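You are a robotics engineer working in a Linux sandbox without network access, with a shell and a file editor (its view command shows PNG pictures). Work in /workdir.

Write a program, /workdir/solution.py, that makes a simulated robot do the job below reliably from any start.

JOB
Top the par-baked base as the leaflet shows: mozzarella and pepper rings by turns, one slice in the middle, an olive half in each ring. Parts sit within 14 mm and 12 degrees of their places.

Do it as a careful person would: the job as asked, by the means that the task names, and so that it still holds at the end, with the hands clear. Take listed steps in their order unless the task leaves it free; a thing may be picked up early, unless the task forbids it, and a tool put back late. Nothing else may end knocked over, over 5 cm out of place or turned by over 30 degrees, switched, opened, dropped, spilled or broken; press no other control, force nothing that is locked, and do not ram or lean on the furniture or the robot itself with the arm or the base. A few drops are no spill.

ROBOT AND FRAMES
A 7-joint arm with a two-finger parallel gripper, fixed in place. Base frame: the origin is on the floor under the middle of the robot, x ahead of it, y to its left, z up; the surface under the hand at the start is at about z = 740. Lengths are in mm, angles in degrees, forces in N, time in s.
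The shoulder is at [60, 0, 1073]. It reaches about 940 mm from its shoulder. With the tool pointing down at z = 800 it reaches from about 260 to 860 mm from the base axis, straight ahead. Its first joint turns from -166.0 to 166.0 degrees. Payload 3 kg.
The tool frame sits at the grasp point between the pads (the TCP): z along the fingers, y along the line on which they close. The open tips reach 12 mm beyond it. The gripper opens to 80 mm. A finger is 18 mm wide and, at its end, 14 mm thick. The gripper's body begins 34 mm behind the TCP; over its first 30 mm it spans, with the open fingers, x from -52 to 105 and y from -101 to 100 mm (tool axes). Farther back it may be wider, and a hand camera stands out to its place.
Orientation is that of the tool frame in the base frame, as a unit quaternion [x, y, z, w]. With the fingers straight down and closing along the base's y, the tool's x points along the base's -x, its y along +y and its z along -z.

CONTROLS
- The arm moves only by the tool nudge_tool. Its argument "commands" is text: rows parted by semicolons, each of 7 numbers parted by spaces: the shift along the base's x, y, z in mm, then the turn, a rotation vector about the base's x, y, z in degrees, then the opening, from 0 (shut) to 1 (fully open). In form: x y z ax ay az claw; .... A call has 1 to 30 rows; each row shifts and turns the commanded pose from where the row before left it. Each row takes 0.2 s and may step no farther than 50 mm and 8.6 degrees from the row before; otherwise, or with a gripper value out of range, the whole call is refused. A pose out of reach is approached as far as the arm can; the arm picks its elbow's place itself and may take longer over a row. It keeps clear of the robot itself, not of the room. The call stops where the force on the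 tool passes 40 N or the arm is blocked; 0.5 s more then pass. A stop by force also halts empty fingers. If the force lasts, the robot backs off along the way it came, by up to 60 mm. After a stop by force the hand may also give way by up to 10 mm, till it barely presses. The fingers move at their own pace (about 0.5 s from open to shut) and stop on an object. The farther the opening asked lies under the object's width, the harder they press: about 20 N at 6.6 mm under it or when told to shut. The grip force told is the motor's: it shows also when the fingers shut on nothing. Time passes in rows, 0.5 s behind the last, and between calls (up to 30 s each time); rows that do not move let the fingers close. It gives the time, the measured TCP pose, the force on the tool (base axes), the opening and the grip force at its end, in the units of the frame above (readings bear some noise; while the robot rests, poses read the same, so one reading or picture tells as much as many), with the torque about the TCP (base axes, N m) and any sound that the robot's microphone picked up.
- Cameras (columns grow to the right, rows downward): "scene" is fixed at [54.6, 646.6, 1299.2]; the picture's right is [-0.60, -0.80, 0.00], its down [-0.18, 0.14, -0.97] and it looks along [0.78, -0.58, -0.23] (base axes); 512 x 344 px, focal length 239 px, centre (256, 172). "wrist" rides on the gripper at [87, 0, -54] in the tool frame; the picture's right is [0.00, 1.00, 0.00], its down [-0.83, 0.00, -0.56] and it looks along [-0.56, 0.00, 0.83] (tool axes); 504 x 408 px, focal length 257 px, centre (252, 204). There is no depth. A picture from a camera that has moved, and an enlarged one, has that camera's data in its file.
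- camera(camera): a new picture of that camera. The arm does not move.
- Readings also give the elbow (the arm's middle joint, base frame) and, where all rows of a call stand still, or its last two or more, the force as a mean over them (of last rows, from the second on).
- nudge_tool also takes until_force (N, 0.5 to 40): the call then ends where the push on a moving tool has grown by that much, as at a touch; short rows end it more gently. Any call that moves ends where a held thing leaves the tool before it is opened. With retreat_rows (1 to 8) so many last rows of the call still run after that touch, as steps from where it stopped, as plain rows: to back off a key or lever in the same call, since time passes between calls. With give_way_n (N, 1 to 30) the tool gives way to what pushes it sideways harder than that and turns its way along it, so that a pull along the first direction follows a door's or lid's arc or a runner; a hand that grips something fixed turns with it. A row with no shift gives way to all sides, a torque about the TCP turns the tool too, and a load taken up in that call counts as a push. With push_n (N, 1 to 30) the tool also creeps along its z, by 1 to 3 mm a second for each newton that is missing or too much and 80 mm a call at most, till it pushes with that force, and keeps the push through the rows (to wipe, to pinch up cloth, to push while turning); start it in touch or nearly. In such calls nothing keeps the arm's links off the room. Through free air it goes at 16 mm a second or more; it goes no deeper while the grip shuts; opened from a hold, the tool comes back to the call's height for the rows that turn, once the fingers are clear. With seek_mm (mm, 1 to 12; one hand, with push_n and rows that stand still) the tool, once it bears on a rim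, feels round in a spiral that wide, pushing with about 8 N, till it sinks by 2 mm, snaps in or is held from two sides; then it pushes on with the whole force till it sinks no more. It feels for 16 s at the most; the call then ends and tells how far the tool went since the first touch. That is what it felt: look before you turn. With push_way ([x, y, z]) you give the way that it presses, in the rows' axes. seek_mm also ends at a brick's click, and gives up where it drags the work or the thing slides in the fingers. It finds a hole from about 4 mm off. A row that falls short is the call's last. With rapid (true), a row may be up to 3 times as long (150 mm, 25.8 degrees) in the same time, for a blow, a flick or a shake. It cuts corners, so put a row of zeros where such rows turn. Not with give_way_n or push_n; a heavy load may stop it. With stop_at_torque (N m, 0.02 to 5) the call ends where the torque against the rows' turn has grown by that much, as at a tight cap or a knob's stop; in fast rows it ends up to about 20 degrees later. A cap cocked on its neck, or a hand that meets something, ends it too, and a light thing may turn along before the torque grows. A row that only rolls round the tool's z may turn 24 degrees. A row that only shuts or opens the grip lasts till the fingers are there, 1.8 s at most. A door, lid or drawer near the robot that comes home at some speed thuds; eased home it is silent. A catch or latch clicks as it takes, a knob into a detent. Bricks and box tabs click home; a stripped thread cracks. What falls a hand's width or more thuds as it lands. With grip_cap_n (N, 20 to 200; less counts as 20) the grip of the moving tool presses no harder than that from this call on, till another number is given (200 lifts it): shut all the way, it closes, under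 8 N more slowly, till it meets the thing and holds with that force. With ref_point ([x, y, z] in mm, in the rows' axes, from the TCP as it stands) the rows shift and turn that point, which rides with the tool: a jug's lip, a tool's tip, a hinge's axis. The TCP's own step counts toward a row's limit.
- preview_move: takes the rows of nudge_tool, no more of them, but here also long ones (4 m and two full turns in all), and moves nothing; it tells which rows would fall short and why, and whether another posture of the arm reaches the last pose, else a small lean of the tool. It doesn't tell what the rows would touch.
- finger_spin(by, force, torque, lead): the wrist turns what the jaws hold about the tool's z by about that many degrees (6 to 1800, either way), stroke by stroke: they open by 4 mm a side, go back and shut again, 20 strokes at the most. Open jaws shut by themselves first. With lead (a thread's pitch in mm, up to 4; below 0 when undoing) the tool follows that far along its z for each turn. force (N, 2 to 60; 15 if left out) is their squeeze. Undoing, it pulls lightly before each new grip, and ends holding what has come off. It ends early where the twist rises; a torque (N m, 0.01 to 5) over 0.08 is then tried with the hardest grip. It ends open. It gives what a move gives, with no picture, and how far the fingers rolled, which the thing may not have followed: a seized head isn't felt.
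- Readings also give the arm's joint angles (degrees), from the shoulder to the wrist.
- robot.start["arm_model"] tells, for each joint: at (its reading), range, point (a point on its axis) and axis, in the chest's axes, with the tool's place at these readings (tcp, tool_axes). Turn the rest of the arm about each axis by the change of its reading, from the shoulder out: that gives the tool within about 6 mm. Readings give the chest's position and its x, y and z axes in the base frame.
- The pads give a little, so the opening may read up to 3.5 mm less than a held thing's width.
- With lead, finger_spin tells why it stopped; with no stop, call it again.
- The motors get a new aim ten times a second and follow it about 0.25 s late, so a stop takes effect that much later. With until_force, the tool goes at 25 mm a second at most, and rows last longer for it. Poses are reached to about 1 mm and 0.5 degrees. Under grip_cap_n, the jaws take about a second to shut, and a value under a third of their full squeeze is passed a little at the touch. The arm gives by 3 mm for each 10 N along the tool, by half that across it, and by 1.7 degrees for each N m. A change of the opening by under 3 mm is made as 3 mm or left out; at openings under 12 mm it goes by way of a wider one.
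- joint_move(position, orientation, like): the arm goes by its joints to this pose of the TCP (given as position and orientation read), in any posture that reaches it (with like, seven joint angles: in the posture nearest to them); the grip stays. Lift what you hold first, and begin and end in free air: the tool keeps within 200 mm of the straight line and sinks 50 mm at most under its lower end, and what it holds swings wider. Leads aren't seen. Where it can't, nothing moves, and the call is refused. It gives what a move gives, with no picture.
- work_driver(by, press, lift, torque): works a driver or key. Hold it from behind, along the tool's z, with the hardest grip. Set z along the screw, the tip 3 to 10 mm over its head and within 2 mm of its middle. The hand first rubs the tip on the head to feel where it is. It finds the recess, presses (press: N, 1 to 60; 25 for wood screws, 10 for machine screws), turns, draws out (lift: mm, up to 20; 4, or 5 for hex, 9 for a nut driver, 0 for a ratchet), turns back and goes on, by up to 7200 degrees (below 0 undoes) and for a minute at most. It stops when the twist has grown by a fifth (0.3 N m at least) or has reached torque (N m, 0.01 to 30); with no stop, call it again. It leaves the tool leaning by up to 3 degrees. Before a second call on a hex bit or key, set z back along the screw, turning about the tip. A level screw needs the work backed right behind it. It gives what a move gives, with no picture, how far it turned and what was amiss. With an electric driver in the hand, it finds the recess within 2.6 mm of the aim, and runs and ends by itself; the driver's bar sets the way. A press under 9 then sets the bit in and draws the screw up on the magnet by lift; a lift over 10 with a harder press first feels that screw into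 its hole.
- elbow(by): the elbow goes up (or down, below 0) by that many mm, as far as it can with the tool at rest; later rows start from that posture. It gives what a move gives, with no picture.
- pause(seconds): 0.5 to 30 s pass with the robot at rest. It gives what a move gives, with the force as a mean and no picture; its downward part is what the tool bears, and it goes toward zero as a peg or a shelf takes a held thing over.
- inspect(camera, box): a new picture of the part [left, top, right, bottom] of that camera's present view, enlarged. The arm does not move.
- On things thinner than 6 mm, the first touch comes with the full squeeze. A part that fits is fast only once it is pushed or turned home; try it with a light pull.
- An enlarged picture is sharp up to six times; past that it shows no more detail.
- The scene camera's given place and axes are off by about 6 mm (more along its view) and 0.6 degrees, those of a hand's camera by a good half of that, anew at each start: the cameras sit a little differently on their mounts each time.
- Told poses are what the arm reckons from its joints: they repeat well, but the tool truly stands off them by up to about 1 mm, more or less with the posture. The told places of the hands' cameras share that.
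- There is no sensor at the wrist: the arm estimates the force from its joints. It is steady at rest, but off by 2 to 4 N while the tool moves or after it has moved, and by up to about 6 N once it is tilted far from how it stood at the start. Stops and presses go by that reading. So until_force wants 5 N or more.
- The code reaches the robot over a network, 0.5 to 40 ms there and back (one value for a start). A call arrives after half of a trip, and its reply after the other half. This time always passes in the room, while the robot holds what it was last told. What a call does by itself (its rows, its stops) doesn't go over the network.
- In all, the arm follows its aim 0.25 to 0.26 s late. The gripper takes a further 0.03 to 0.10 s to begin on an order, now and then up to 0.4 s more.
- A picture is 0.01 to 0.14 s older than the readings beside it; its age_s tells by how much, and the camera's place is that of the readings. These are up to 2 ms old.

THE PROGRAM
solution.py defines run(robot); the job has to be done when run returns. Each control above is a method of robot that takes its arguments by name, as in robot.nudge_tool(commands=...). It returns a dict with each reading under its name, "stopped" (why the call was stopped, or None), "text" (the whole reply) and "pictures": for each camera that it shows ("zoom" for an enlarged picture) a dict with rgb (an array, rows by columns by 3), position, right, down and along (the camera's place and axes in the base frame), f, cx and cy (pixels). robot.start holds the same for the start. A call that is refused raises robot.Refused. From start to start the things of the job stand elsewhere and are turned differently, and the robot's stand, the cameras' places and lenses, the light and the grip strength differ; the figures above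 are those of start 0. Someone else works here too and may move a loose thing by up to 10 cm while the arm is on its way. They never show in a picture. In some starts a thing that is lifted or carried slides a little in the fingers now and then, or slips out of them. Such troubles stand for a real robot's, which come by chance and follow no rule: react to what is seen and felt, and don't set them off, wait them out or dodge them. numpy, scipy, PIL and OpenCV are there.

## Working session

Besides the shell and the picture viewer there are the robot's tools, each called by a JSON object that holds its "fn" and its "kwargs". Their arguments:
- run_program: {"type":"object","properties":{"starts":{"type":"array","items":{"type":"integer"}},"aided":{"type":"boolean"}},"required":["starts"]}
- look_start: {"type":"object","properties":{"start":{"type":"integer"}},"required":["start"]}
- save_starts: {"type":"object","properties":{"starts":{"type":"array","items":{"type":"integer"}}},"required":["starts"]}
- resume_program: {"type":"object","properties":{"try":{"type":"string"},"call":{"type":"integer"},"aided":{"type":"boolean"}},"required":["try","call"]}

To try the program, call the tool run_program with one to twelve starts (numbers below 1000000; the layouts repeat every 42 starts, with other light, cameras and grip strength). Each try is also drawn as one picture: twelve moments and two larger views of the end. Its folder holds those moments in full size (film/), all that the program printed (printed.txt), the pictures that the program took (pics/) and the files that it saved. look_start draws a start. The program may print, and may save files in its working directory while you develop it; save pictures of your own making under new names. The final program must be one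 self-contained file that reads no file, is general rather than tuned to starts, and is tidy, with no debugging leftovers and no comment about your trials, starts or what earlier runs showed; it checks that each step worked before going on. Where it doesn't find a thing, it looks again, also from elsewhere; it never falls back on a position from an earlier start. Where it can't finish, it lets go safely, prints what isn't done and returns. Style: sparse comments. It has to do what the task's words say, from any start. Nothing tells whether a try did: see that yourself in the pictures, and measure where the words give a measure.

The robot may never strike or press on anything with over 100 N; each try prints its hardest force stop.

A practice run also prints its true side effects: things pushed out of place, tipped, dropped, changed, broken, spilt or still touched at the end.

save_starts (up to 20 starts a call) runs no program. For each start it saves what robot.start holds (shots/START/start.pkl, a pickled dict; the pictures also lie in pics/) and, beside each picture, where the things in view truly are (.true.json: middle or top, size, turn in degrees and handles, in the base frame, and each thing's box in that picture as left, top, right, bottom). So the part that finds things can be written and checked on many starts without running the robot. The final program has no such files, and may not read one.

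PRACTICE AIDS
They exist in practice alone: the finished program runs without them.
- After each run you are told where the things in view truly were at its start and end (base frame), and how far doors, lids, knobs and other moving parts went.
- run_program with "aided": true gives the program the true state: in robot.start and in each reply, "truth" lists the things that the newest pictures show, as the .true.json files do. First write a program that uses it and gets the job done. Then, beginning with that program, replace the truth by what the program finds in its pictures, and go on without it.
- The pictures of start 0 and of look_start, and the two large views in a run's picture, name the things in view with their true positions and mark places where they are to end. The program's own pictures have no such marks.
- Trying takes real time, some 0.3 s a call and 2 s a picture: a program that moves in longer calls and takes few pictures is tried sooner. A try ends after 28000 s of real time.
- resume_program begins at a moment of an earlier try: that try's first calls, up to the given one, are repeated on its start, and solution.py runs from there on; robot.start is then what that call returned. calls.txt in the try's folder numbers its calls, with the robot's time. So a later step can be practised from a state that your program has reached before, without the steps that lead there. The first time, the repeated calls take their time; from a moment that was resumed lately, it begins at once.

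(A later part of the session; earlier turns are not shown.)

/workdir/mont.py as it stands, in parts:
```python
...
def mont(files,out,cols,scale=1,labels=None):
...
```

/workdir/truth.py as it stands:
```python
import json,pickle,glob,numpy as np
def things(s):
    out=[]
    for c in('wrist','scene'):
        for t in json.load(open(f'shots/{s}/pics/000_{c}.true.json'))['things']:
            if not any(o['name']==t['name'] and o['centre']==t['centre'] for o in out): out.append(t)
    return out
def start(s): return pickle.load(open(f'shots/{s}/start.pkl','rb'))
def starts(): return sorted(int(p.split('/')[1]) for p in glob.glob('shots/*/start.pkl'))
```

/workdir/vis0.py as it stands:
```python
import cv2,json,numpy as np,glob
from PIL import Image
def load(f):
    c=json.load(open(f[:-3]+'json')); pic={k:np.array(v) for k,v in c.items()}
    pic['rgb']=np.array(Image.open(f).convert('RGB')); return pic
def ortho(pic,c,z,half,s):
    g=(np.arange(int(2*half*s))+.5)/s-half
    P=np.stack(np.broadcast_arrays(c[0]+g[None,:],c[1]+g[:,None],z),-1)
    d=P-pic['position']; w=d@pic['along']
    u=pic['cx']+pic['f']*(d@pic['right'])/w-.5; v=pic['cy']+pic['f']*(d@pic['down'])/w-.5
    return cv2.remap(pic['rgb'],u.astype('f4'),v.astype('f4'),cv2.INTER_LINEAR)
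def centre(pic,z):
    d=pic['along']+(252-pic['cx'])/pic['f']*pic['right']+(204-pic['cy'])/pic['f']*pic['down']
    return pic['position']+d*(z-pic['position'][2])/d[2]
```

{"fn": "run_program", "kwargs": {"starts": [1,9,12,13,14,15,18,20,24,33,37,41], "aided": true}}

```text
start 1: the program ran to its end; ended at 44 s after 31 calls; force stops 0; side effects: none; picture: runs/018_start1/film.png
truly, at the start (base frame, mm): mozzarella slice middle [525.0, -298.0, 749.0], turned -90.0 degrees; mozzarella slice middle [611.0, -272.0, 749.0], turned 8.0 degrees; mozzarella slice middle [585.0, -359.0, 749.0], turned -36.0 degrees; mozzarella slice middle [672.0, -332.0, 749.0], turned 126.0 degrees; mozzarella slice middle [645.0, -419.0, 749.0], turned 153.0 degrees; green pepper ring middle [352.0, -759.0, 748.0], turned 138.0 degrees; green pepper ring middle [262.0, -836.0, 748.0], turned 75.0 degrees; green pepper ring middle [289.0, -703.0, 748.0], turned -136.0 degrees; green pepper ring middle [215.0, -751.0, 748.0], turned -30.0 degrees; black olive half middle [227.0, -654.0, 749.0], turned 131.0 degrees; black olive half middle [176.0, -702.0, 749.0], turned 121.0 degrees; black olive half middle [213.0, -597.0, 749.0], turned -85.0 degrees; black olive half middle [147.0, -671.0, 749.0], turned 118.0 degrees
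truly, at the end (base frame, mm): mozzarella slice middle [525.0, -298.0, 749.0], turned -90.0 degrees; mozzarella slice middle [611.0, -272.0, 749.0], turned 8.0 degrees; mozzarella slice middle [585.0, -359.0, 749.0], turned -36.0 degrees; mozzarella slice middle [672.0, -332.0, 749.0], turned 126.0 degrees; mozzarella slice middle [645.0, -419.0, 749.0], turned 153.0 degrees; green pepper ring middle [289.0, -703.0, 748.0], turned -136.0 degrees; black tray middle [613.0, -330.0, 745.0], turned -135.0 degrees; par-baked base middle [419.0, -518.0, 759.0], turned -135.0 degrees; round serving board middle [419.0, -518.0, 746.0], turned -135.0 degrees; garden pizza leaflet middle [624.0, -696.0, 873.0], turned -135.0 degrees
err [ 1.1 -0.8  0.8] [-53.8, 30.9, 29.0, 84.3, -8.2, 87.5, 20.9]
err [ 1.2 -1.2  0.5] [-68.8, 27.1, 34.2, 126.6, -27.8, 33.6, -14.2]
err [ 0.5 -2.1  0.3] [-86.6, 39.6, 53.3, 121.5, -48.1, 43.4, -122.0]

start 9: the program ran to its end; ended at 35 s after 27 calls; force stops 0; side effects: none; picture: runs/018_start9/film.png
truly, at the start (base frame, mm): mozzarella slice middle [589.0, 276.0, 749.0], turned -45.0 degrees; mozzarella slice middle [632.0, 356.0, 749.0], turned 53.0 degrees; mozzarella slice middle [674.0, 276.0, 749.0], turned 9.0 degrees; mozzarella slice middle [718.0, 356.0, 749.0], turned 171.0 degrees; mozzarella slice middle [759.0, 275.0, 749.0], turned -162.0 degrees; green pepper ring middle [752.0, -200.0, 748.0], turned 45.0 degrees; green pepper ring middle [770.0, -283.0, 748.0], turned -104.0 degrees; green pepper ring middle [667.0, -187.0, 748.0], turned 78.0 degrees; green pepper ring middle [677.0, -306.0, 748.0], turned 163.0 degrees; black olive half middle [609.0, -205.0, 749.0], turned 178.0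 degrees; black olive half middle [609.0, -275.0, 749.0], turned 168.0 degrees; black olive half middle [567.0, -205.0, 749.0], turned 167.0 degrees; black olive half middle [567.0, -275.0, 749.0], turned 165.0 degrees; white tray middle [667.0, -240.0, 745.0], turned -90.0 degrees
truly, at the end (base frame, mm): mozzarella slice middle [589.0, 276.0, 749.0], turned -45.0 degrees; mozzarella slice middle [632.0, 356.0, 749.0], turned 53.0 degrees; mozzarella slice middle [674.0, 276.0, 749.0], turned 9.0 degrees; mozzarella slice middle [718.0, 356.0, 749.0], turned 171.0 degrees; mozzarella slice middle [759.0, 275.0, 749.0], turned -162.0 degrees; green pepper ring middle [667.0, -187.0, 748.0], turned 78.0 degrees; black olive half middle [609.0, -205.0, 749.0], turned 178.0 degrees; black tray middle [674.0, 316.0, 745.0], turned -90.0 degrees; par-baked base middle [662.0, 30.0, 759.0], turned -90.0 degrees; round serving board middle [662.0, 30.0, 746.0], turned -90.0 degrees; garden pizza leaflet middle [932.0, 30.0, 873.0], turned -90.0 degrees
err [-0.5 -1.3  0.8] [25.7, 27.2, 1.4, 118.8, -1.6, 34.2, -26.6]
err [-1.1 -0.4  1.1] [4.4, 31.4, 23.0, 115.1, -20.0, 37.4, -134.4]

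start 12: the program ran to its end; ended at 36 s after 25 calls; force stops 0; side effects: none; picture: runs/018_start12/film.png
truly, at the start (base frame, mm): mozzarella slice middle [622.0, 228.0, 749.0], turned -43.0 degrees; mozzarella slice middle [661.0, 309.0, 749.0], turned 55.0 degrees; mozzarella slice middle [707.0, 231.0, 749.0], turned 11.0 degrees; mozzarella slice middle [747.0, 312.0, 749.0], turned 173.0 degrees; mozzarella slice middle [792.0, 234.0, 749.0], turned -160.0 degrees; green pepper ring middle [800.0, -249.0, 748.0], turned 46.0 degrees; green pepper ring middle [803.0, -329.0, 748.0], turned 94.0 degrees; green pepper ring middle [720.0, -252.0, 748.0], turned 27.0 degrees; green pepper ring middle [723.0, -332.0, 748.0], turned 19.0 degrees; black olive half middle [658.0, -259.0, 749.0], turned 180.0 degrees; black olive half middle [660.0, -329.0, 749.0], turned 170.0 degrees; black olive half middle [612.0, -276.0, 749.0], turned 52.0 degrees; black olive half middle [623.0, -371.0, 749.0], turned 58.0 degrees; black tray middle [705.0, 271.0, 745.0], turned -88.0 degrees; par-baked base middle [712.0, -20.0, 759.0], turned -90.0 degrees; round serving board middle [712.0, -20.0, 746.0], turned -90.0 degrees
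truly, at the end (base frame, mm): mozzarella slice middle [622.0, 228.0, 749.0], turned -43.0 degrees; mozzarella slice middle [661.0, 309.0, 749.0], turned 55.0 degrees; mozzarella slice middle [707.0, 231.0, 749.0], turned 11.0 degrees; mozzarella slice middle [747.0, 312.0, 749.0], turned 173.0 degrees; mozzarella slice middle [792.0, 234.0, 749.0], turned -160.0 degrees; green pepper ring middle [800.0, -249.0, 748.0], turned 46.0 degrees; green pepper ring middle [803.0, -329.0, 748.0], turned 94.0 degrees; green pepper ring middle [720.0, -252.0, 748.0], turned 27.0 degrees; green pepper ring middle [723.0, -332.0, 748.0], turned 19.0 degrees; black olive half middle [658.0, -259.0, 749.0], turned 180.0 degrees; black olive half middle [660.0, -329.0, 749.0], turned 170.0 degrees; black olive half middle [612.0, -276.0, 749.0], turned 52.0 degrees; black olive half middle [623.0, -371.0, 749.0], turned 58.0 degrees; black tray middle [705.0, 271.0, 745.0], turned -88.0 degrees; par-baked base middle [712.0, -20.0, 759.0], turned -90.0 degrees; round serving board middle [712.0, -20.0, 746.0], turned -90.0 degrees

start 13: the program ran to its end; ended at 38 s after 29 calls; force stops 0; side effects: none; picture: runs/018_start13/film.png
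truly, at the start (base frame, mm): mozzarella slice middle [279.0, 634.0, 749.0], turned 6.0 degrees; mozzarella slice middle [243.0, 717.0, 749.0], turned 104.0 degrees; mozzarella slice middle [332.0, 700.0, 749.0], turned 61.0 degrees; mozzarella slice middle [297.0, 784.0, 749.0], turned -138.0 degrees; mozzarella slice middle [382.0, 780.0, 749.0], turned 66.0 degrees; green pepper ring middle [709.0, 426.0, 748.0], turned 89.0 degrees; green pepper ring middle [784.0, 354.0, 748.0], turned -161.0 degrees; green pepper ring middle [652.0, 369.0, 748.0], turned 71.0 degrees; green pepper ring middle [709.0, 313.0, 748.0], turned 62.0 degrees; black olive half middle [611.0, 321.0, 749.0], turned -137.0 degrees; black olive half middle [660.0, 272.0, 749.0], turned -147.0 degrees; black olive half middle [559.0, 298.0, 749.0], turned 101.0 degrees; black olive half middle [642.0, 233.0, 749.0], turned -97.0 degrees
truly, at the end (base frame, mm): mozzarella slice middle [279.0, 634.0, 749.0], turned 6.0 degrees; mozzarella slice middle [243.0, 717.0, 749.0], turned 104.0 degrees; mozzarella slice middle [332.0, 700.0, 749.0], turned 61.0 degrees; mozzarella slice middle [297.0, 784.0, 749.0], turned -138.0 degrees; mozzarella slice middle [382.0, 780.0, 749.0], turned 66.0 degrees; green pepper ring middle [709.0, 426.0, 748.0], turned 89.0 degrees; green pepper ring middle [784.0, 354.0, 748.0], turned -161.0 degrees; green pepper ring middle [652.0, 369.0, 748.0], turned 71.0 degrees; green pepper ring middle [709.0, 313.0, 748.0], turned 62.0 degrees; black olive half middle [611.0, 321.0, 749.0], turned -137.0 degrees; black tray middle [301.0, 725.0, 745.0], turned -39.0 degrees; par-baked base middle [482.0, 525.0, 759.0], turned -45.0 degrees; round serving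 board middle [482.0, 525.0, 746.0], turned -45.0 degrees; breadbox middle [231.0, 556.0, 540.0], turned -45.0 degrees; garden pizza leaflet middle [673.0, 715.0, 873.0], turned -45.0 degrees

start 14: the program ran to its end; ended at 33 s after 25 calls; force stops 0; side effects: none; picture: runs/018_start14/film.png
truly, at the start (base frame, mm): mozzarella slice middle [563.0, 295.0, 749.0], turned 68.0 degrees; mozzarella slice middle [623.0, 379.0, 749.0], turned 57.0 degrees; mozzarella slice middle [671.0, 302.0, 749.0], turned 13.0 degrees; mozzarella slice middle [709.0, 384.0, 749.0], turned 175.0 degrees; mozzarella slice middle [756.0, 307.0, 749.0], turned -158.0 degrees; green pepper ring middle [758.0, -169.0, 748.0], turned 32.0 degrees; green pepper ring middle [742.0, -247.0, 748.0], turned 80.0 degrees; green pepper ring middle [680.0, -152.0, 748.0], turned 14.0 degrees; green pepper ring middle [634.0, -249.0, 748.0], turned -37.0 degrees; black olive half middle [618.0, -144.0, 749.0], turned 166.0 degrees; black olive half middle [585.0, -294.0, 745.0], turned 115.0 degrees; black olive half middle [573.0, -100.0, 749.0], turned 103.0 degrees; black olive half middle [548.0, -194.0, 749.0], turned -172.0 degrees; par-baked base middle [662.0, 80.0, 759.0], turned -90.0 degrees; round serving board middle [662.0, 80.0, 746.0], turned -90.0 degrees
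truly, at the end (base frame, mm): mozzarella slice middle [563.0, 295.0, 749.0], turned 68.0 degrees; mozzarella slice middle [623.0, 379.0, 749.0], turned 57.0 degrees; mozzarella slice middle [671.0, 302.0, 749.0], turned 13.0 degrees; mozzarella slice middle [709.0, 384.0, 749.0], turned 175.0 degrees; mozzarella slice middle [756.0, 307.0, 749.0], turned -158.0 degrees; green pepper ring middle [758.0, -169.0, 748.0], turned 32.0 degrees; green pepper ring middle [742.0, -247.0, 748.0], turned 80.0 degrees; green pepper ring middle [680.0, -152.0, 748.0], turned 14.0 degrees; green pepper ring middle [634.0, -249.0, 748.0], turned -37.0 degrees; black tray middle [668.0, 342.0, 745.0], turned -86.0 degrees; par-baked base middle [662.0, 80.0, 759.0], turned -90.0 degrees; round serving board middle [662.0, 80.0, 746.0], turned -90.0 degrees; garden pizza leaflet middle [932.0, 80.0, 873.0], turned -90.0 degrees
err [1.2 0.8 0.7] [29.2, 40.0, -0.9, 65.3, 9.7, 92.3, 27.2]
err [1.1 0.1 1.4] [46.7, 27.5, -15.3, 119.7, 12.6, 34.1, 84.8]
err [2.  0.5 1.3] [22.6, 25.9, 7.2, 121.4, -6.1, 32.8, -23.5]

start 15: the program ran to its end; ended at 38 s after 27 calls; force stops 0; side effects: none; picture: runs/018_start15/film.png
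truly, at the start (base frame, mm): mozzarella slice middle [578.0, 225.0, 749.0], turned -43.0 degrees; mozzarella slice middle [618.0, 307.0, 749.0], turned 55.0 degrees; mozzarella slice middle [663.0, 228.0, 749.0], turned 11.0 degrees; mozzarella slice middle [704.0, 310.0, 749.0], turned 173.0 degrees; mozzarella slice middle [748.0, 231.0, 749.0], turned -160.0 degrees; green pepper ring middle [778.0, -234.0, 748.0], turned 95.0 degrees; green pepper ring middle [780.0, -333.0, 748.0], turned -148.0 degrees; green pepper ring middle [686.0, -242.0, 748.0], turned 24.0 degrees; green pepper ring middle [683.0, -322.0, 748.0], turned 15.0 degrees; black olive half middle [622.0, -246.0, 749.0], turned 177.0 degrees; black olive half middle [629.0, -398.0, 745.0], turned 117.0 degrees; black olive half middle [558.0, -268.0, 749.0], turned -135.0 degrees; black olive half middle [522.0, -345.0, 745.0], turned -122.0 degrees; black tray middle [662.0, 268.0, 745.0], turned -88.0 degrees
truly, at the end (base frame, mm): mozzarella slice middle [578.0, 225.0, 749.0], turned -43.0 degrees; mozzarella slice middle [618.0, 307.0, 749.0], turned 55.0 degrees; mozzarella slice middle [663.0, 228.0, 749.0], turned 11.0 degrees; mozzarella slice middle [704.0, 310.0, 749.0], turned 173.0 degrees; mozzarella slice middle [748.0, 231.0, 749.0], turned -160.0 degrees; green pepper ring middle [778.0, -234.0, 748.0], turned 95.0 degrees; green pepper ring middle [780.0, -333.0, 748.0], turned -148.0 degrees; green pepper ring middle [686.0, -242.0, 748.0], turned 24.0 degrees; green pepper ring middle [683.0, -322.0, 748.0], turned 15.0 degrees; black olive half middle [622.0, -246.0, 749.0], turned 177.0 degrees; black olive half middle [629.0, -398.0, 745.0], turned 117.0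 degrees; black olive half middle [558.0, -268.0, 749.0], turned -135.0 degrees; black olive half middle [522.0, -345.0, 745.0], turned -122.0 degrees; black tray middle [662.0, 268.0, 745.0], turned -88.0 degrees; par-baked base middle [662.0, -20.0, 759.0], turned -90.0 degrees; round serving board middle [662.0, -20.0, 746.0], turned -90.0 degrees
err [1.4 0.2 1. ] [3.7, 26.7, 18.8, 121.9, -15.2, 33.6, -138.1]

start 18: the program ran to its end; ended at 39 s after 27 calls; force stops 0; side effects: none; picture: runs/018_start18/film.png
truly, at the start (base frame, mm): mozzarella slice middle [574.0, 221.0, 749.0], turned -41.0 degrees; mozzarella slice middle [610.0, 304.0, 749.0], turned 57.0 degrees; mozzarella slice middle [658.0, 227.0, 749.0], turned 13.0 degrees; mozzarella slice middle [696.0, 310.0, 749.0], turned 175.0 degrees; mozzarella slice middle [743.0, 233.0, 749.0], turned -158.0 degrees; green pepper ring middle [765.0, -253.0, 748.0], turned -137.0 degrees; green pepper ring middle [784.0, -340.0, 748.0], turned -134.0 degrees; green pepper ring middle [673.0, -254.0, 748.0], turned 32.0 degrees; green pepper ring middle [681.0, -334.0, 748.0], turned 23.0 degrees; black tray middle [656.0, 267.0, 745.0], turned -86.0 degrees
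truly, at the end (base frame, mm): mozzarella slice middle [574.0, 221.0, 749.0], turned -41.0 degrees; mozzarella slice middle [610.0, 304.0, 749.0], turned 57.0 degrees; mozzarella slice middle [658.0, 227.0, 749.0], turned 13.0 degrees; mozzarella slice middle [696.0, 310.0, 749.0], turned 175.0 degrees; green pepper ring middle [765.0, -253.0, 748.0], turned -137.0 degrees; green pepper ring middle [784.0, -340.0, 748.0], turned -134.0 degrees; green pepper ring middle [673.0, -254.0, 748.0], turned 32.0 degrees; green pepper ring middle [681.0, -334.0, 748.0], turned 23.0 degrees; black olive half middle [610.0, -265.0, 749.0], turned -176.0 degrees; black tray middle [656.0, 267.0, 745.0], turned -86.0 degrees; par-baked base middle [662.0, -20.0, 759.0], turned -90.0 degrees; round serving board middle [662.0, -20.0, 746.0], turned -90.0 degrees; garden pizza leaflet middle [932.0, -20.0, 873.0], turned -90.0 degrees

start 20: the program ran to its end; ended at 37 s after 27 calls; force stops 0; side effects: none; picture: runs/018_start20/film.png
truly, at the start (base frame, mm): mozzarella slice middle [594.0, 167.0, 749.0], turned -47.0 degrees; mozzarella slice middle [639.0, 246.0, 749.0], turned 51.0 degrees; mozzarella slice middle [679.0, 164.0, 749.0], turned 7.0 degrees; mozzarella slice middle [724.0, 242.0, 749.0], turned 169.0 degrees; mozzarella slice middle [763.0, 161.0, 749.0], turned -164.0 degrees; green pepper ring middle [752.0, -300.0, 748.0], turned 44.0 degrees; green pepper ring middle [752.0, -380.0, 748.0], turned 92.0 degrees; green pepper ring middle [672.0, -300.0, 748.0], turned 26.0 degrees; green pepper ring middle [672.0, -380.0, 748.0], turned 17.0 degrees; black olive half middle [609.0, -305.0, 749.0], turned 178.0 degrees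; black olive half middle [609.0, -375.0, 749.0], turned 168.0 degrees; black olive half middle [544.0, -309.0, 749.0], turned -101.0 degrees; black olive half middle [519.0, -395.0, 745.0], turned 33.0 degrees
truly, at the end (base frame, mm): mozzarella slice middle [594.0, 167.0, 749.0], turned -47.0 degrees; mozzarella slice middle [639.0, 246.0, 749.0], turned 51.0 degrees; mozzarella slice middle [679.0, 164.0, 749.0], turned 7.0 degrees; mozzarella slice middle [724.0, 242.0, 749.0], turned 169.0 degrees; mozzarella slice middle [763.0, 161.0, 749.0], turned -164.0 degrees; green pepper ring middle [672.0, -300.0, 748.0], turned 26.0 degrees; green pepper ring middle [672.0, -380.0, 748.0], turned 17.0 degrees; black olive half middle [609.0, -305.0, 749.0], turned 178.0 degrees; black tray middle [680.0, 204.0, 745.0], turned -92.0 degrees; par-baked base middle [662.0, -70.0, 759.0], turned -90.0 degrees; round serving board middle [662.0, -70.0, 746.0], turned -90.0 degrees; garden pizza leaflet middle [932.0, -70.0, 873.0], turned -90.0 degrees
err [-0.9 -0.1  1.3] [41.9, 29.4, -30.8, 86.9, 18.5, 87.7, 7.7]

start 24: the program ran to its end; ended at 35 s after 25 calls; force stops 0; side effects: none; picture: runs/018_start24/film.png
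truly, at the start (base frame, mm): mozzarella slice middle [578.0, 204.0, 749.0], turned -40.0 degrees; mozzarella slice middle [614.0, 287.0, 749.0], turned 58.0 degrees; mozzarella slice middle [663.0, 211.0, 749.0], turned 14.0 degrees; mozzarella slice middle [700.0, 294.0, 749.0], turned 176.0 degrees; mozzarella slice middle [748.0, 218.0, 749.0], turned -157.0 degrees; green pepper ring middle [753.0, -247.0, 748.0], turned 47.0 degrees; green pepper ring middle [756.0, -327.0, 748.0], turned 95.0 degrees; green pepper ring middle [673.0, -251.0, 748.0], turned 28.0 degrees; green pepper ring middle [677.0, -331.0, 748.0], turned 20.0 degrees; black olive half middle [568.0, -261.0, 749.0], turned 169.0 degrees; black olive half middle [554.0, -303.0, 749.0], turned -124.0 degrees; black tray middle [660.0, 251.0, 745.0], turned -85.0 degrees; par-baked base middle [662.0, -20.0, 759.0], turned -90.0 degrees; round serving board middle [662.0, -20.0, 746.0], turned -90.0 degrees
truly, at the end (base frame, mm): mozzarella slice middle [578.0, 204.0, 749.0], turned -40.0 degrees; mozzarella slice middle [614.0, 287.0, 749.0], turned 58.0 degrees; mozzarella slice middle [663.0, 211.0, 749.0], turned 14.0 degrees; mozzarella slice middle [700.0, 294.0, 749.0], turned 176.0 degrees; mozzarella slice middle [748.0, 218.0, 749.0], turned -157.0 degrees; green pepper ring middle [753.0, -247.0, 748.0], turned 47.0 degrees; green pepper ring middle [756.0, -327.0, 748.0], turned 95.0 degrees; green pepper ring middle [673.0, -251.0, 748.0], turned 28.0 degrees; green pepper ring middle [677.0, -331.0, 748.0], turned 20.0 degrees; black olive half middle [610.0, -259.0, 749.0], turned -179.0 degrees; black olive half middle [568.0, -261.0, 749.0], turned 169.0 degrees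; black olive half middle [554.0, -303.0, 749.0], turned -124.0 degrees; black tray middle [660.0, 251.0, 745.0], turned -85.0 degrees; par-baked base middle [662.0, -20.0, 759.0], turned -90.0 degrees; round serving board middle [662.0, -20.0, 746.0], turned -90.0 degrees; garden pizza leaflet middle [926.0, -20.0, 873.0], turned -89.0 degrees

start 33: the program ran to its end; ended at 37 s after 25 calls; force stops 0; side effects: none; picture: runs/018_start33/film.png
truly, at the start (base frame, mm): mozzarella slice middle [579.0, 215.0, 749.0], turned -42.0 degrees; mozzarella slice middle [618.0, 297.0, 749.0], turned 56.0 degrees; mozzarella slice middle [664.0, 219.0, 749.0], turned 12.0 degrees; mozzarella slice middle [704.0, 301.0, 749.0], turned 174.0 degrees; mozzarella slice middle [749.0, 223.0, 749.0], turned -159.0 degrees; green pepper ring middle [766.0, -248.0, 748.0], turned 41.0 degrees; green pepper ring middle [762.0, -328.0, 748.0], turned 89.0 degrees; green pepper ring middle [686.0, -243.0, 748.0], turned 22.0 degrees; green pepper ring middle [682.0, -323.0, 748.0], turned 14.0 degrees; black olive half middle [623.0, -245.0, 749.0], turned 175.0 degrees; black olive half middle [619.0, -315.0, 749.0], turned 165.0 degrees; black olive half middle [581.0, -242.0, 749.0], turned 163.0 degrees; black olive half middle [579.0, -288.0, 749.0], turned -89.0 degrees; par-baked base middle [662.0, -20.0, 759.0], turned -90.0 degrees; round serving board middle [662.0, -20.0, 746.0], turned -90.0 degrees
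truly, at the end (base frame, mm): mozzarella slice middle [579.0, 215.0, 749.0], turned -42.0 degrees; mozzarella slice middle [618.0, 297.0, 749.0], turned 56.0 degrees; mozzarella slice middle [664.0, 219.0, 749.0], turned 12.0 degrees; mozzarella slice middle [704.0, 301.0, 749.0], turned 174.0 degrees; mozzarella slice middle [749.0, 223.0, 749.0], turned -159.0 degrees; green pepper ring middle [766.0, -248.0, 748.0], turned 41.0 degrees; green pepper ring middle [762.0, -328.0, 748.0], turned 89.0 degrees; green pepper ring middle [686.0, -243.0, 748.0], turned 22.0 degrees; green pepper ring middle [682.0, -323.0, 748.0], turned 14.0 degrees; black olive half middle [623.0, -245.0, 749.0], turned 175.0 degrees; black olive half middle [579.0, -288.0, 749.0], turned -89.0 degrees; black tray middle [662.0, 259.0, 745.0], turned -87.0 degrees; par-baked base middle [662.0, -20.0, 759.0], turned -90.0 degrees; round serving board middle [662.0, -20.0, 746.0], turned -90.0 degrees; garden pizza leaflet middle [932.0, -20.0, 873.0], turned -90.0 degrees

start 37: the program ran to its end; ended at 37 s after 27 calls; force stops 0; side effects: none; picture: runs/018_start37/film.png
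truly, at the start (base frame, mm): mozzarella slice middle [590.0, 199.0, 749.0], turned -40.0 degrees; mozzarella slice middle [603.0, 276.0, 749.0], turned -70.0 degrees; mozzarella slice middle [675.0, 207.0, 749.0], turned 14.0 degrees; mozzarella slice middle [710.0, 290.0, 749.0], turned 176.0 degrees; mozzarella slice middle [747.0, 220.0, 749.0], turned -2.0 degrees; green pepper ring middle [752.0, -250.0, 748.0], turned 44.0 degrees; green pepper ring middle [752.0, -330.0, 748.0], turned 92.0 degrees; green pepper ring middle [672.0, -250.0, 748.0], turned 26.0 degrees; green pepper ring middle [672.0, -330.0, 748.0], turned 17.0 degrees; black olive half middle [596.0, -399.0, 745.0], turned -169.0 degrees
truly, at the end (base frame, mm): mozzarella slice middle [590.0, 199.0, 749.0], turned -40.0 degrees; mozzarella slice middle [603.0, 276.0, 749.0], turned -70.0 degrees; mozzarella slice middle [675.0, 207.0, 749.0], turned 14.0 degrees; mozzarella slice middle [710.0, 290.0, 749.0], turned 176.0 degrees; mozzarella slice middle [747.0, 220.0, 749.0], turned -2.0 degrees; green pepper ring middle [752.0, -250.0, 748.0], turned 44.0 degrees; green pepper ring middle [752.0, -330.0, 748.0], turned 92.0 degrees; green pepper ring middle [672.0, -250.0, 748.0], turned 26.0 degrees; green pepper ring middle [672.0, -330.0, 748.0], turned 17.0 degrees; black olive half middle [609.0, -255.0, 749.0], turned 178.0 degrees; black olive half middle [596.0, -399.0, 745.0], turned -169.0 degrees; black tray middle [671.0, 246.0, 745.0], turned -85.0 degrees; par-baked base middle [662.0, -20.0, 759.0], turned -90.0 degrees; round serving board middle [662.0, -20.0, 746.0], turned -90.0 degrees; garden pizza leaflet middle [933.0, -23.0, 873.0], turned -90.0 degrees
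err [ 0.8 -0.1  1.7] [33.7, 30.9, -16.3, 81.1, 14.6, 88.6, 15.5]

start 41: the program ran to its end; ended at 37 s after 25 calls; force stops 0; side effects: none; picture: runs/018_start41/film.png
truly, at the start (base frame, mm): mozzarella slice middle [194.0, 691.0, 749.0], turned 4.0 degrees; mozzarella slice middle [162.0, 775.0, 749.0], turned 102.0 degrees; mozzarella slice middle [250.0, 755.0, 749.0], turned 58.0 degrees; mozzarella slice middle [219.0, 840.0, 749.0], turned -140.0 degrees; mozzarella slice middle [307.0, 819.0, 749.0], turned -113.0 degrees; green pepper ring middle [637.0, 499.0, 748.0], turned 92.0 degrees; green pepper ring middle [696.0, 445.0, 748.0], turned 139.0 degrees; green pepper ring middle [583.0, 440.0, 748.0], turned 73.0 degrees; green pepper ring middle [642.0, 386.0, 748.0], turned 65.0 degrees; black olive half middle [544.0, 390.0, 749.0], turned -134.0 degrees; black olive half middle [596.0, 343.0, 749.0], turned -144.0 degrees; black olive half middle [543.0, 318.0, 749.0], turned -49.0 degrees; black olive half middle [566.0, 287.0, 749.0], turned 38.0 degrees; par-baked base middle [412.0, 595.0, 759.0], turned -45.0 degrees; round serving board middle [412.0, 595.0, 746.0], turned -45.0 degrees; black tray middle [220.0, 781.0, 745.0], turned -41.0 degrees
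truly, at the end (base frame, mm): mozzarella slice middle [194.0, 691.0, 749.0], turned 4.0 degrees; mozzarella slice middle [162.0, 775.0, 749.0], turned 102.0 degrees; mozzarella slice middle [250.0, 755.0, 749.0], turned 58.0 degrees; mozzarella slice middle [219.0, 840.0, 749.0], turned -140.0 degrees; mozzarella slice middle [307.0, 819.0, 749.0], turned -113.0 degrees; green pepper ring middle [637.0, 499.0, 748.0], turned 92.0 degrees; green pepper ring middle [696.0, 445.0, 748.0], turned 139.0 degrees; green pepper ring middle [583.0, 440.0, 748.0], turned 73.0 degrees; green pepper ring middle [642.0, 386.0, 748.0], turned 65.0 degrees; black olive half middle [544.0, 390.0, 749.0], turned -134.0 degrees; black olive half middle [596.0, 343.0, 749.0], turned -144.0 degrees; black olive half middle [543.0, 318.0, 749.0], turned -49.0 degrees; black olive half middle [566.0, 287.0, 749.0], turned 38.0 degrees; black tray middle [220.0, 781.0, 745.0], turned -41.0 degrees; par-baked base middle [412.0, 595.0, 759.0], turned -45.0 degrees; round serving board middle [412.0, 595.0, 746.0], turned -45.0 degrees
err [-1.5  0.8 -0.3] [24.6, 43.3, 17.9, 92.9, -16.9, 46.4, -137.7]
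err [-1.2  0.9 -0.8] [75.0, 53.2, 4.4, 43.0, 7.4, 100.7, 33.3]
err [-0.8  1.2 -1.1] [89.1, 44.9, -11.4, 88.3, 10.5, 47.9, 89.7]
err [-1.   0.3 -1.2] [69.7, 43.4, 10.9, 91.0, -10.6, 46.7, -19.3]
```

```bash
cd /workdir; ls runs/018_start9 runs/018_start9/pics | tr '\n' ' '; cat > dev/data.py <<'EOF'
import json,glob,numpy as np,sys,os
sys.path.insert(0,'/workdir')
from vis0 import load
def runs(): return sorted(glob.glob('/workdir/runs/017_*')+glob.glob('/workdir/runs/018_*'))
def views(run):
    log=json.load(open(run+'/log.json')); out=[]; k=-1
    known=[]
    for l in log:
        for t in l['truth']:
            if not any(o['name']==t['name'] and np.hypot(o['centre'][0]-t['centre'][0],o['centre'][1]-t['centre'][1])<3 for o in known): known.append(t)
    for f in sorted(glob.glob(run+'/pics/*.png')):
        if os.path.basename(f).startswith('000'): continue
        if 'wrist' in f: k+=1
        p=load(f); p['file']=f; p['log']=log[k]; out.append(p)
    return out[-14:],known
EOF
python3 - <<'EOF'
import sys; sys.path.insert(0,'/workdir/dev'); sys.path.insert(0,'/workdir')
from data import *; from mont import mont
ims=[];lab=[]
for r in runs():
    V,K=views(r)
    for i in (0,1,10): ims.append(V[i]['rgb']); lab.append(r[-7:])
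mont(ims,'/tmp/m.png',9,0.42,lab)
ims=[];lab=[]
for r in runs():
    V,K=views(r)
    for i in (3,9,12): ims.append(V[i]['rgb']); lab.append(r[-7:])
mont(ims,'/tmp/m2.png',9,0.42,lab)
EOF
```

```text
runs/018_start9: calls.txt film film.png log.json pics printed.txt solution.py  runs/018_start9/pics: 000_scene.json 000_scene.png 000_wrist.json 000_wrist.png 002_wrist.json 002_wrist.png 004_wrist.json 004_wrist.png 007_wrist.json 007_wrist.png 009_wrist.json 009_wrist.png 010_zoom.json 010_zoom.png 012_wrist.json 012_wrist.png 013_zoom.json 013_zoom.png 016_wrist.json 016_wrist.png 018_wrist.json 018_wrist.png 021_wrist.json 021_wrist.png 022_zoom.json 022_zoom.png 024_wrist.json 024_wrist.png 027_wrist.json 027_wrist.png 029_wrist.json 029_wrist.png 032_wrist.json 032_wrist.png 
```

View /tmp/m.png

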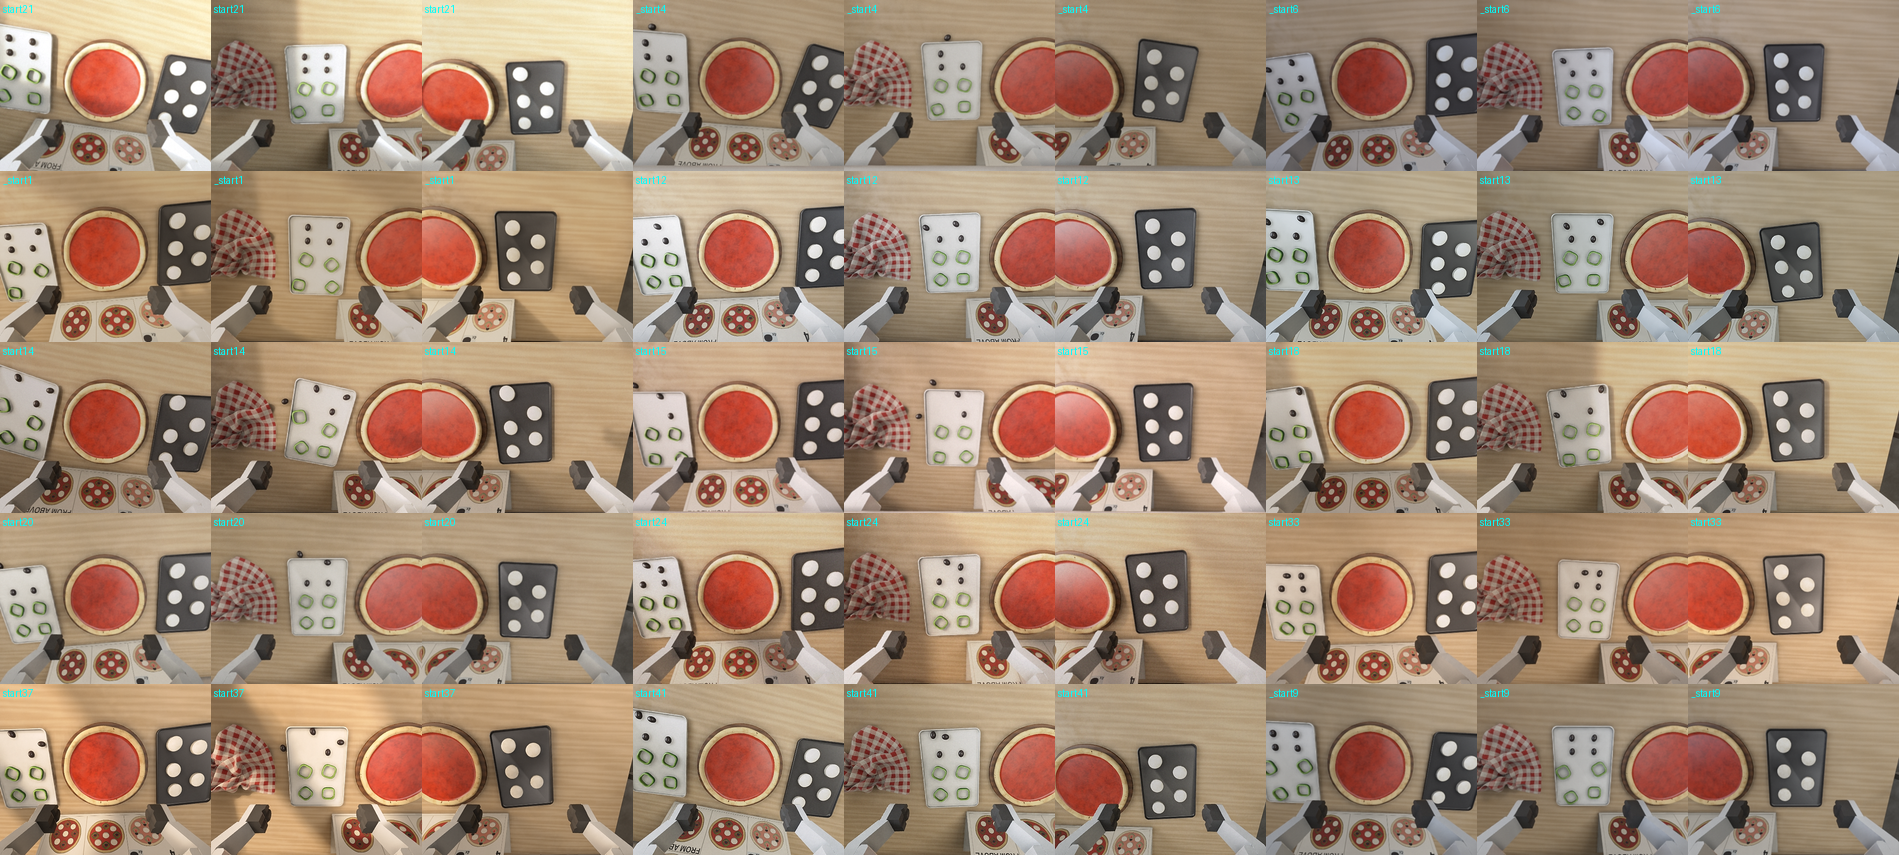

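View /tmp/m2.png

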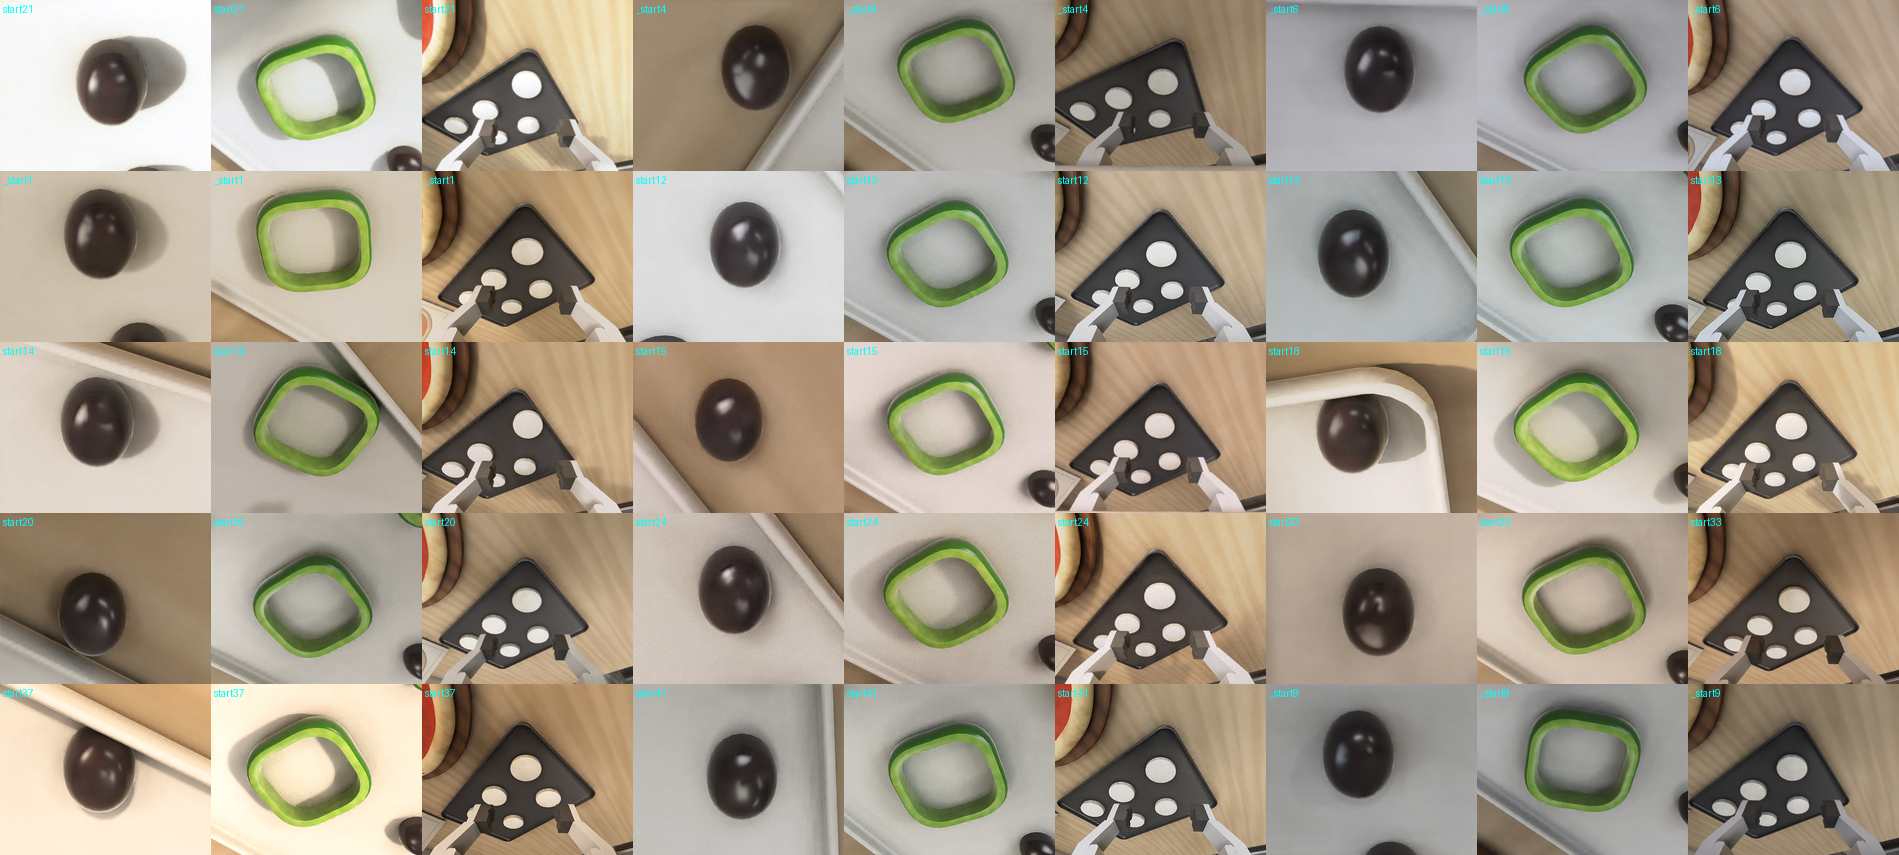

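```bash
cd /workdir; python3 - <<'EOF'
import sys; sys.path.insert(0,'/workdir/dev'); sys.path.insert(0,'/workdir')
from data import *; from mont import mont; from vis0 import *
import truth
L={}
for s in truth.starts():
    L.setdefault(s%42,[])
    for t in truth.things(s):
        if not any(o['name']==t['name'] and np.hypot(o['centre'][0]-t['centre'][0],o['centre'][1]-t['centre'][1])<3 for o in L[s%42]): L[s%42].append(t)
for r in runs():
    s=int(r.split('start')[1]); V,K=views(r)
    for t in K:
        if not any(o['name']==t['name'] and np.hypot(o['centre'][0]-t['centre'][0],o['centre'][1]-t['centre'][1])<3 for o in L[s%42]): L[s%42].append(t)
import pickle; pickle.dump(L,open('dev/layouts.pkl','wb'))
for s in range(42):
    T=L[s]; out=[]
    for tr in [t for t in T if 'tray' in t['name']]:
        a=np.radians(tr['yaw']); M=np.array([[np.cos(a),np.sin(a)],[-np.sin(a),np.cos(a)]])
        for t in T:
            if not any(k in t['name'] for k in('olive','ring','mozz')): continue
            d=M@(np.array(t['centre'][:2])-tr['centre'][:2]); e=np.array([95,135])-abs(d)
            lim=22 if 'olive' in t['name'] else 36
            if e.min()>-25 and e.min()<lim: out.append('%s(%d,%d|%d)'%(t['name'].split()[1][:3],*e.round(),(t['yaw']-tr['yaw']+90)%180-90))
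    print(s,len([t for t in T if any(k in t['name'] for k in('olive','ring','mozz'))]),''.join(t['name'][0] for t in T if 'tray' in t['name']),*out)
ims=[]
for r in ('runs/018_start18','runs/018_start14'):
    V,K=views(r)
    tr=[t for t in K if 'white' in t['name']][0]
    ims+= [ortho(V[1],tr['centre'],751,160,2.5), ortho(V[2],tr['centre'],751,160,2.5)]
mont(ims,'/tmp/m.png',2,1)
EOF
```

```text
0 13 wb oli(14,39|59)
1 13 wb pep(40,31|-85) pep(31,36|32)
2 13 bw sli(56,32|-33) oli(18,39|-64)
3 13 wb
4 13 wb oli(84,-12|27)
5 13 w pep(33,43|-66) oli(79,20|-75)
6 13 wb pep(43,36|-76)
7 9 
8 13 
9 13 wb pep(52,32|-14) pep(29,125|73)
10 13 b
11 13 w oli(49,16|-49)
12 13 bw oli(19,38|-34)
13 13 wb pep(31,47|64)
14 13 bw sli(55,27|-26) pep(30,115|65) oli(-24,76|37) oli(66,19|-70)
15 13 bw pep(46,34|-57) oli(-22,86|28) oli(83,13|-44) oli(29,-22|-31)
16 10 w oli(30,16|-67)
17 11 b sli(53,32|-49)
18 13 bw pep(38,28|-50) oli(19,79|-40) oli(21,15|80) oli(52,16|-65)
19 13 
20 13 wb oli(64,12|-11) oli(40,-13|-57)
21 13 wb pep(30,46|72)
22 13 
23 13 
24 13 bw oli(89,19|-37)
25 13 b
26 13 b
27 13 w oli(16,14|54)
28 12 b sli(48,26|72)
29 13 w oli(-13,61|33)
30 13 
31 12 b
32 13 
33 13 wb
34 13 w
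35 13 
36 13 bw oli(15,46|38)
37 13 bw oli(-14,64|-79) oli(21,46|-5) oli(82,14|-60)
38 9 b
39 13 
40 13 b
41 13 bw oli(45,16|80)
```

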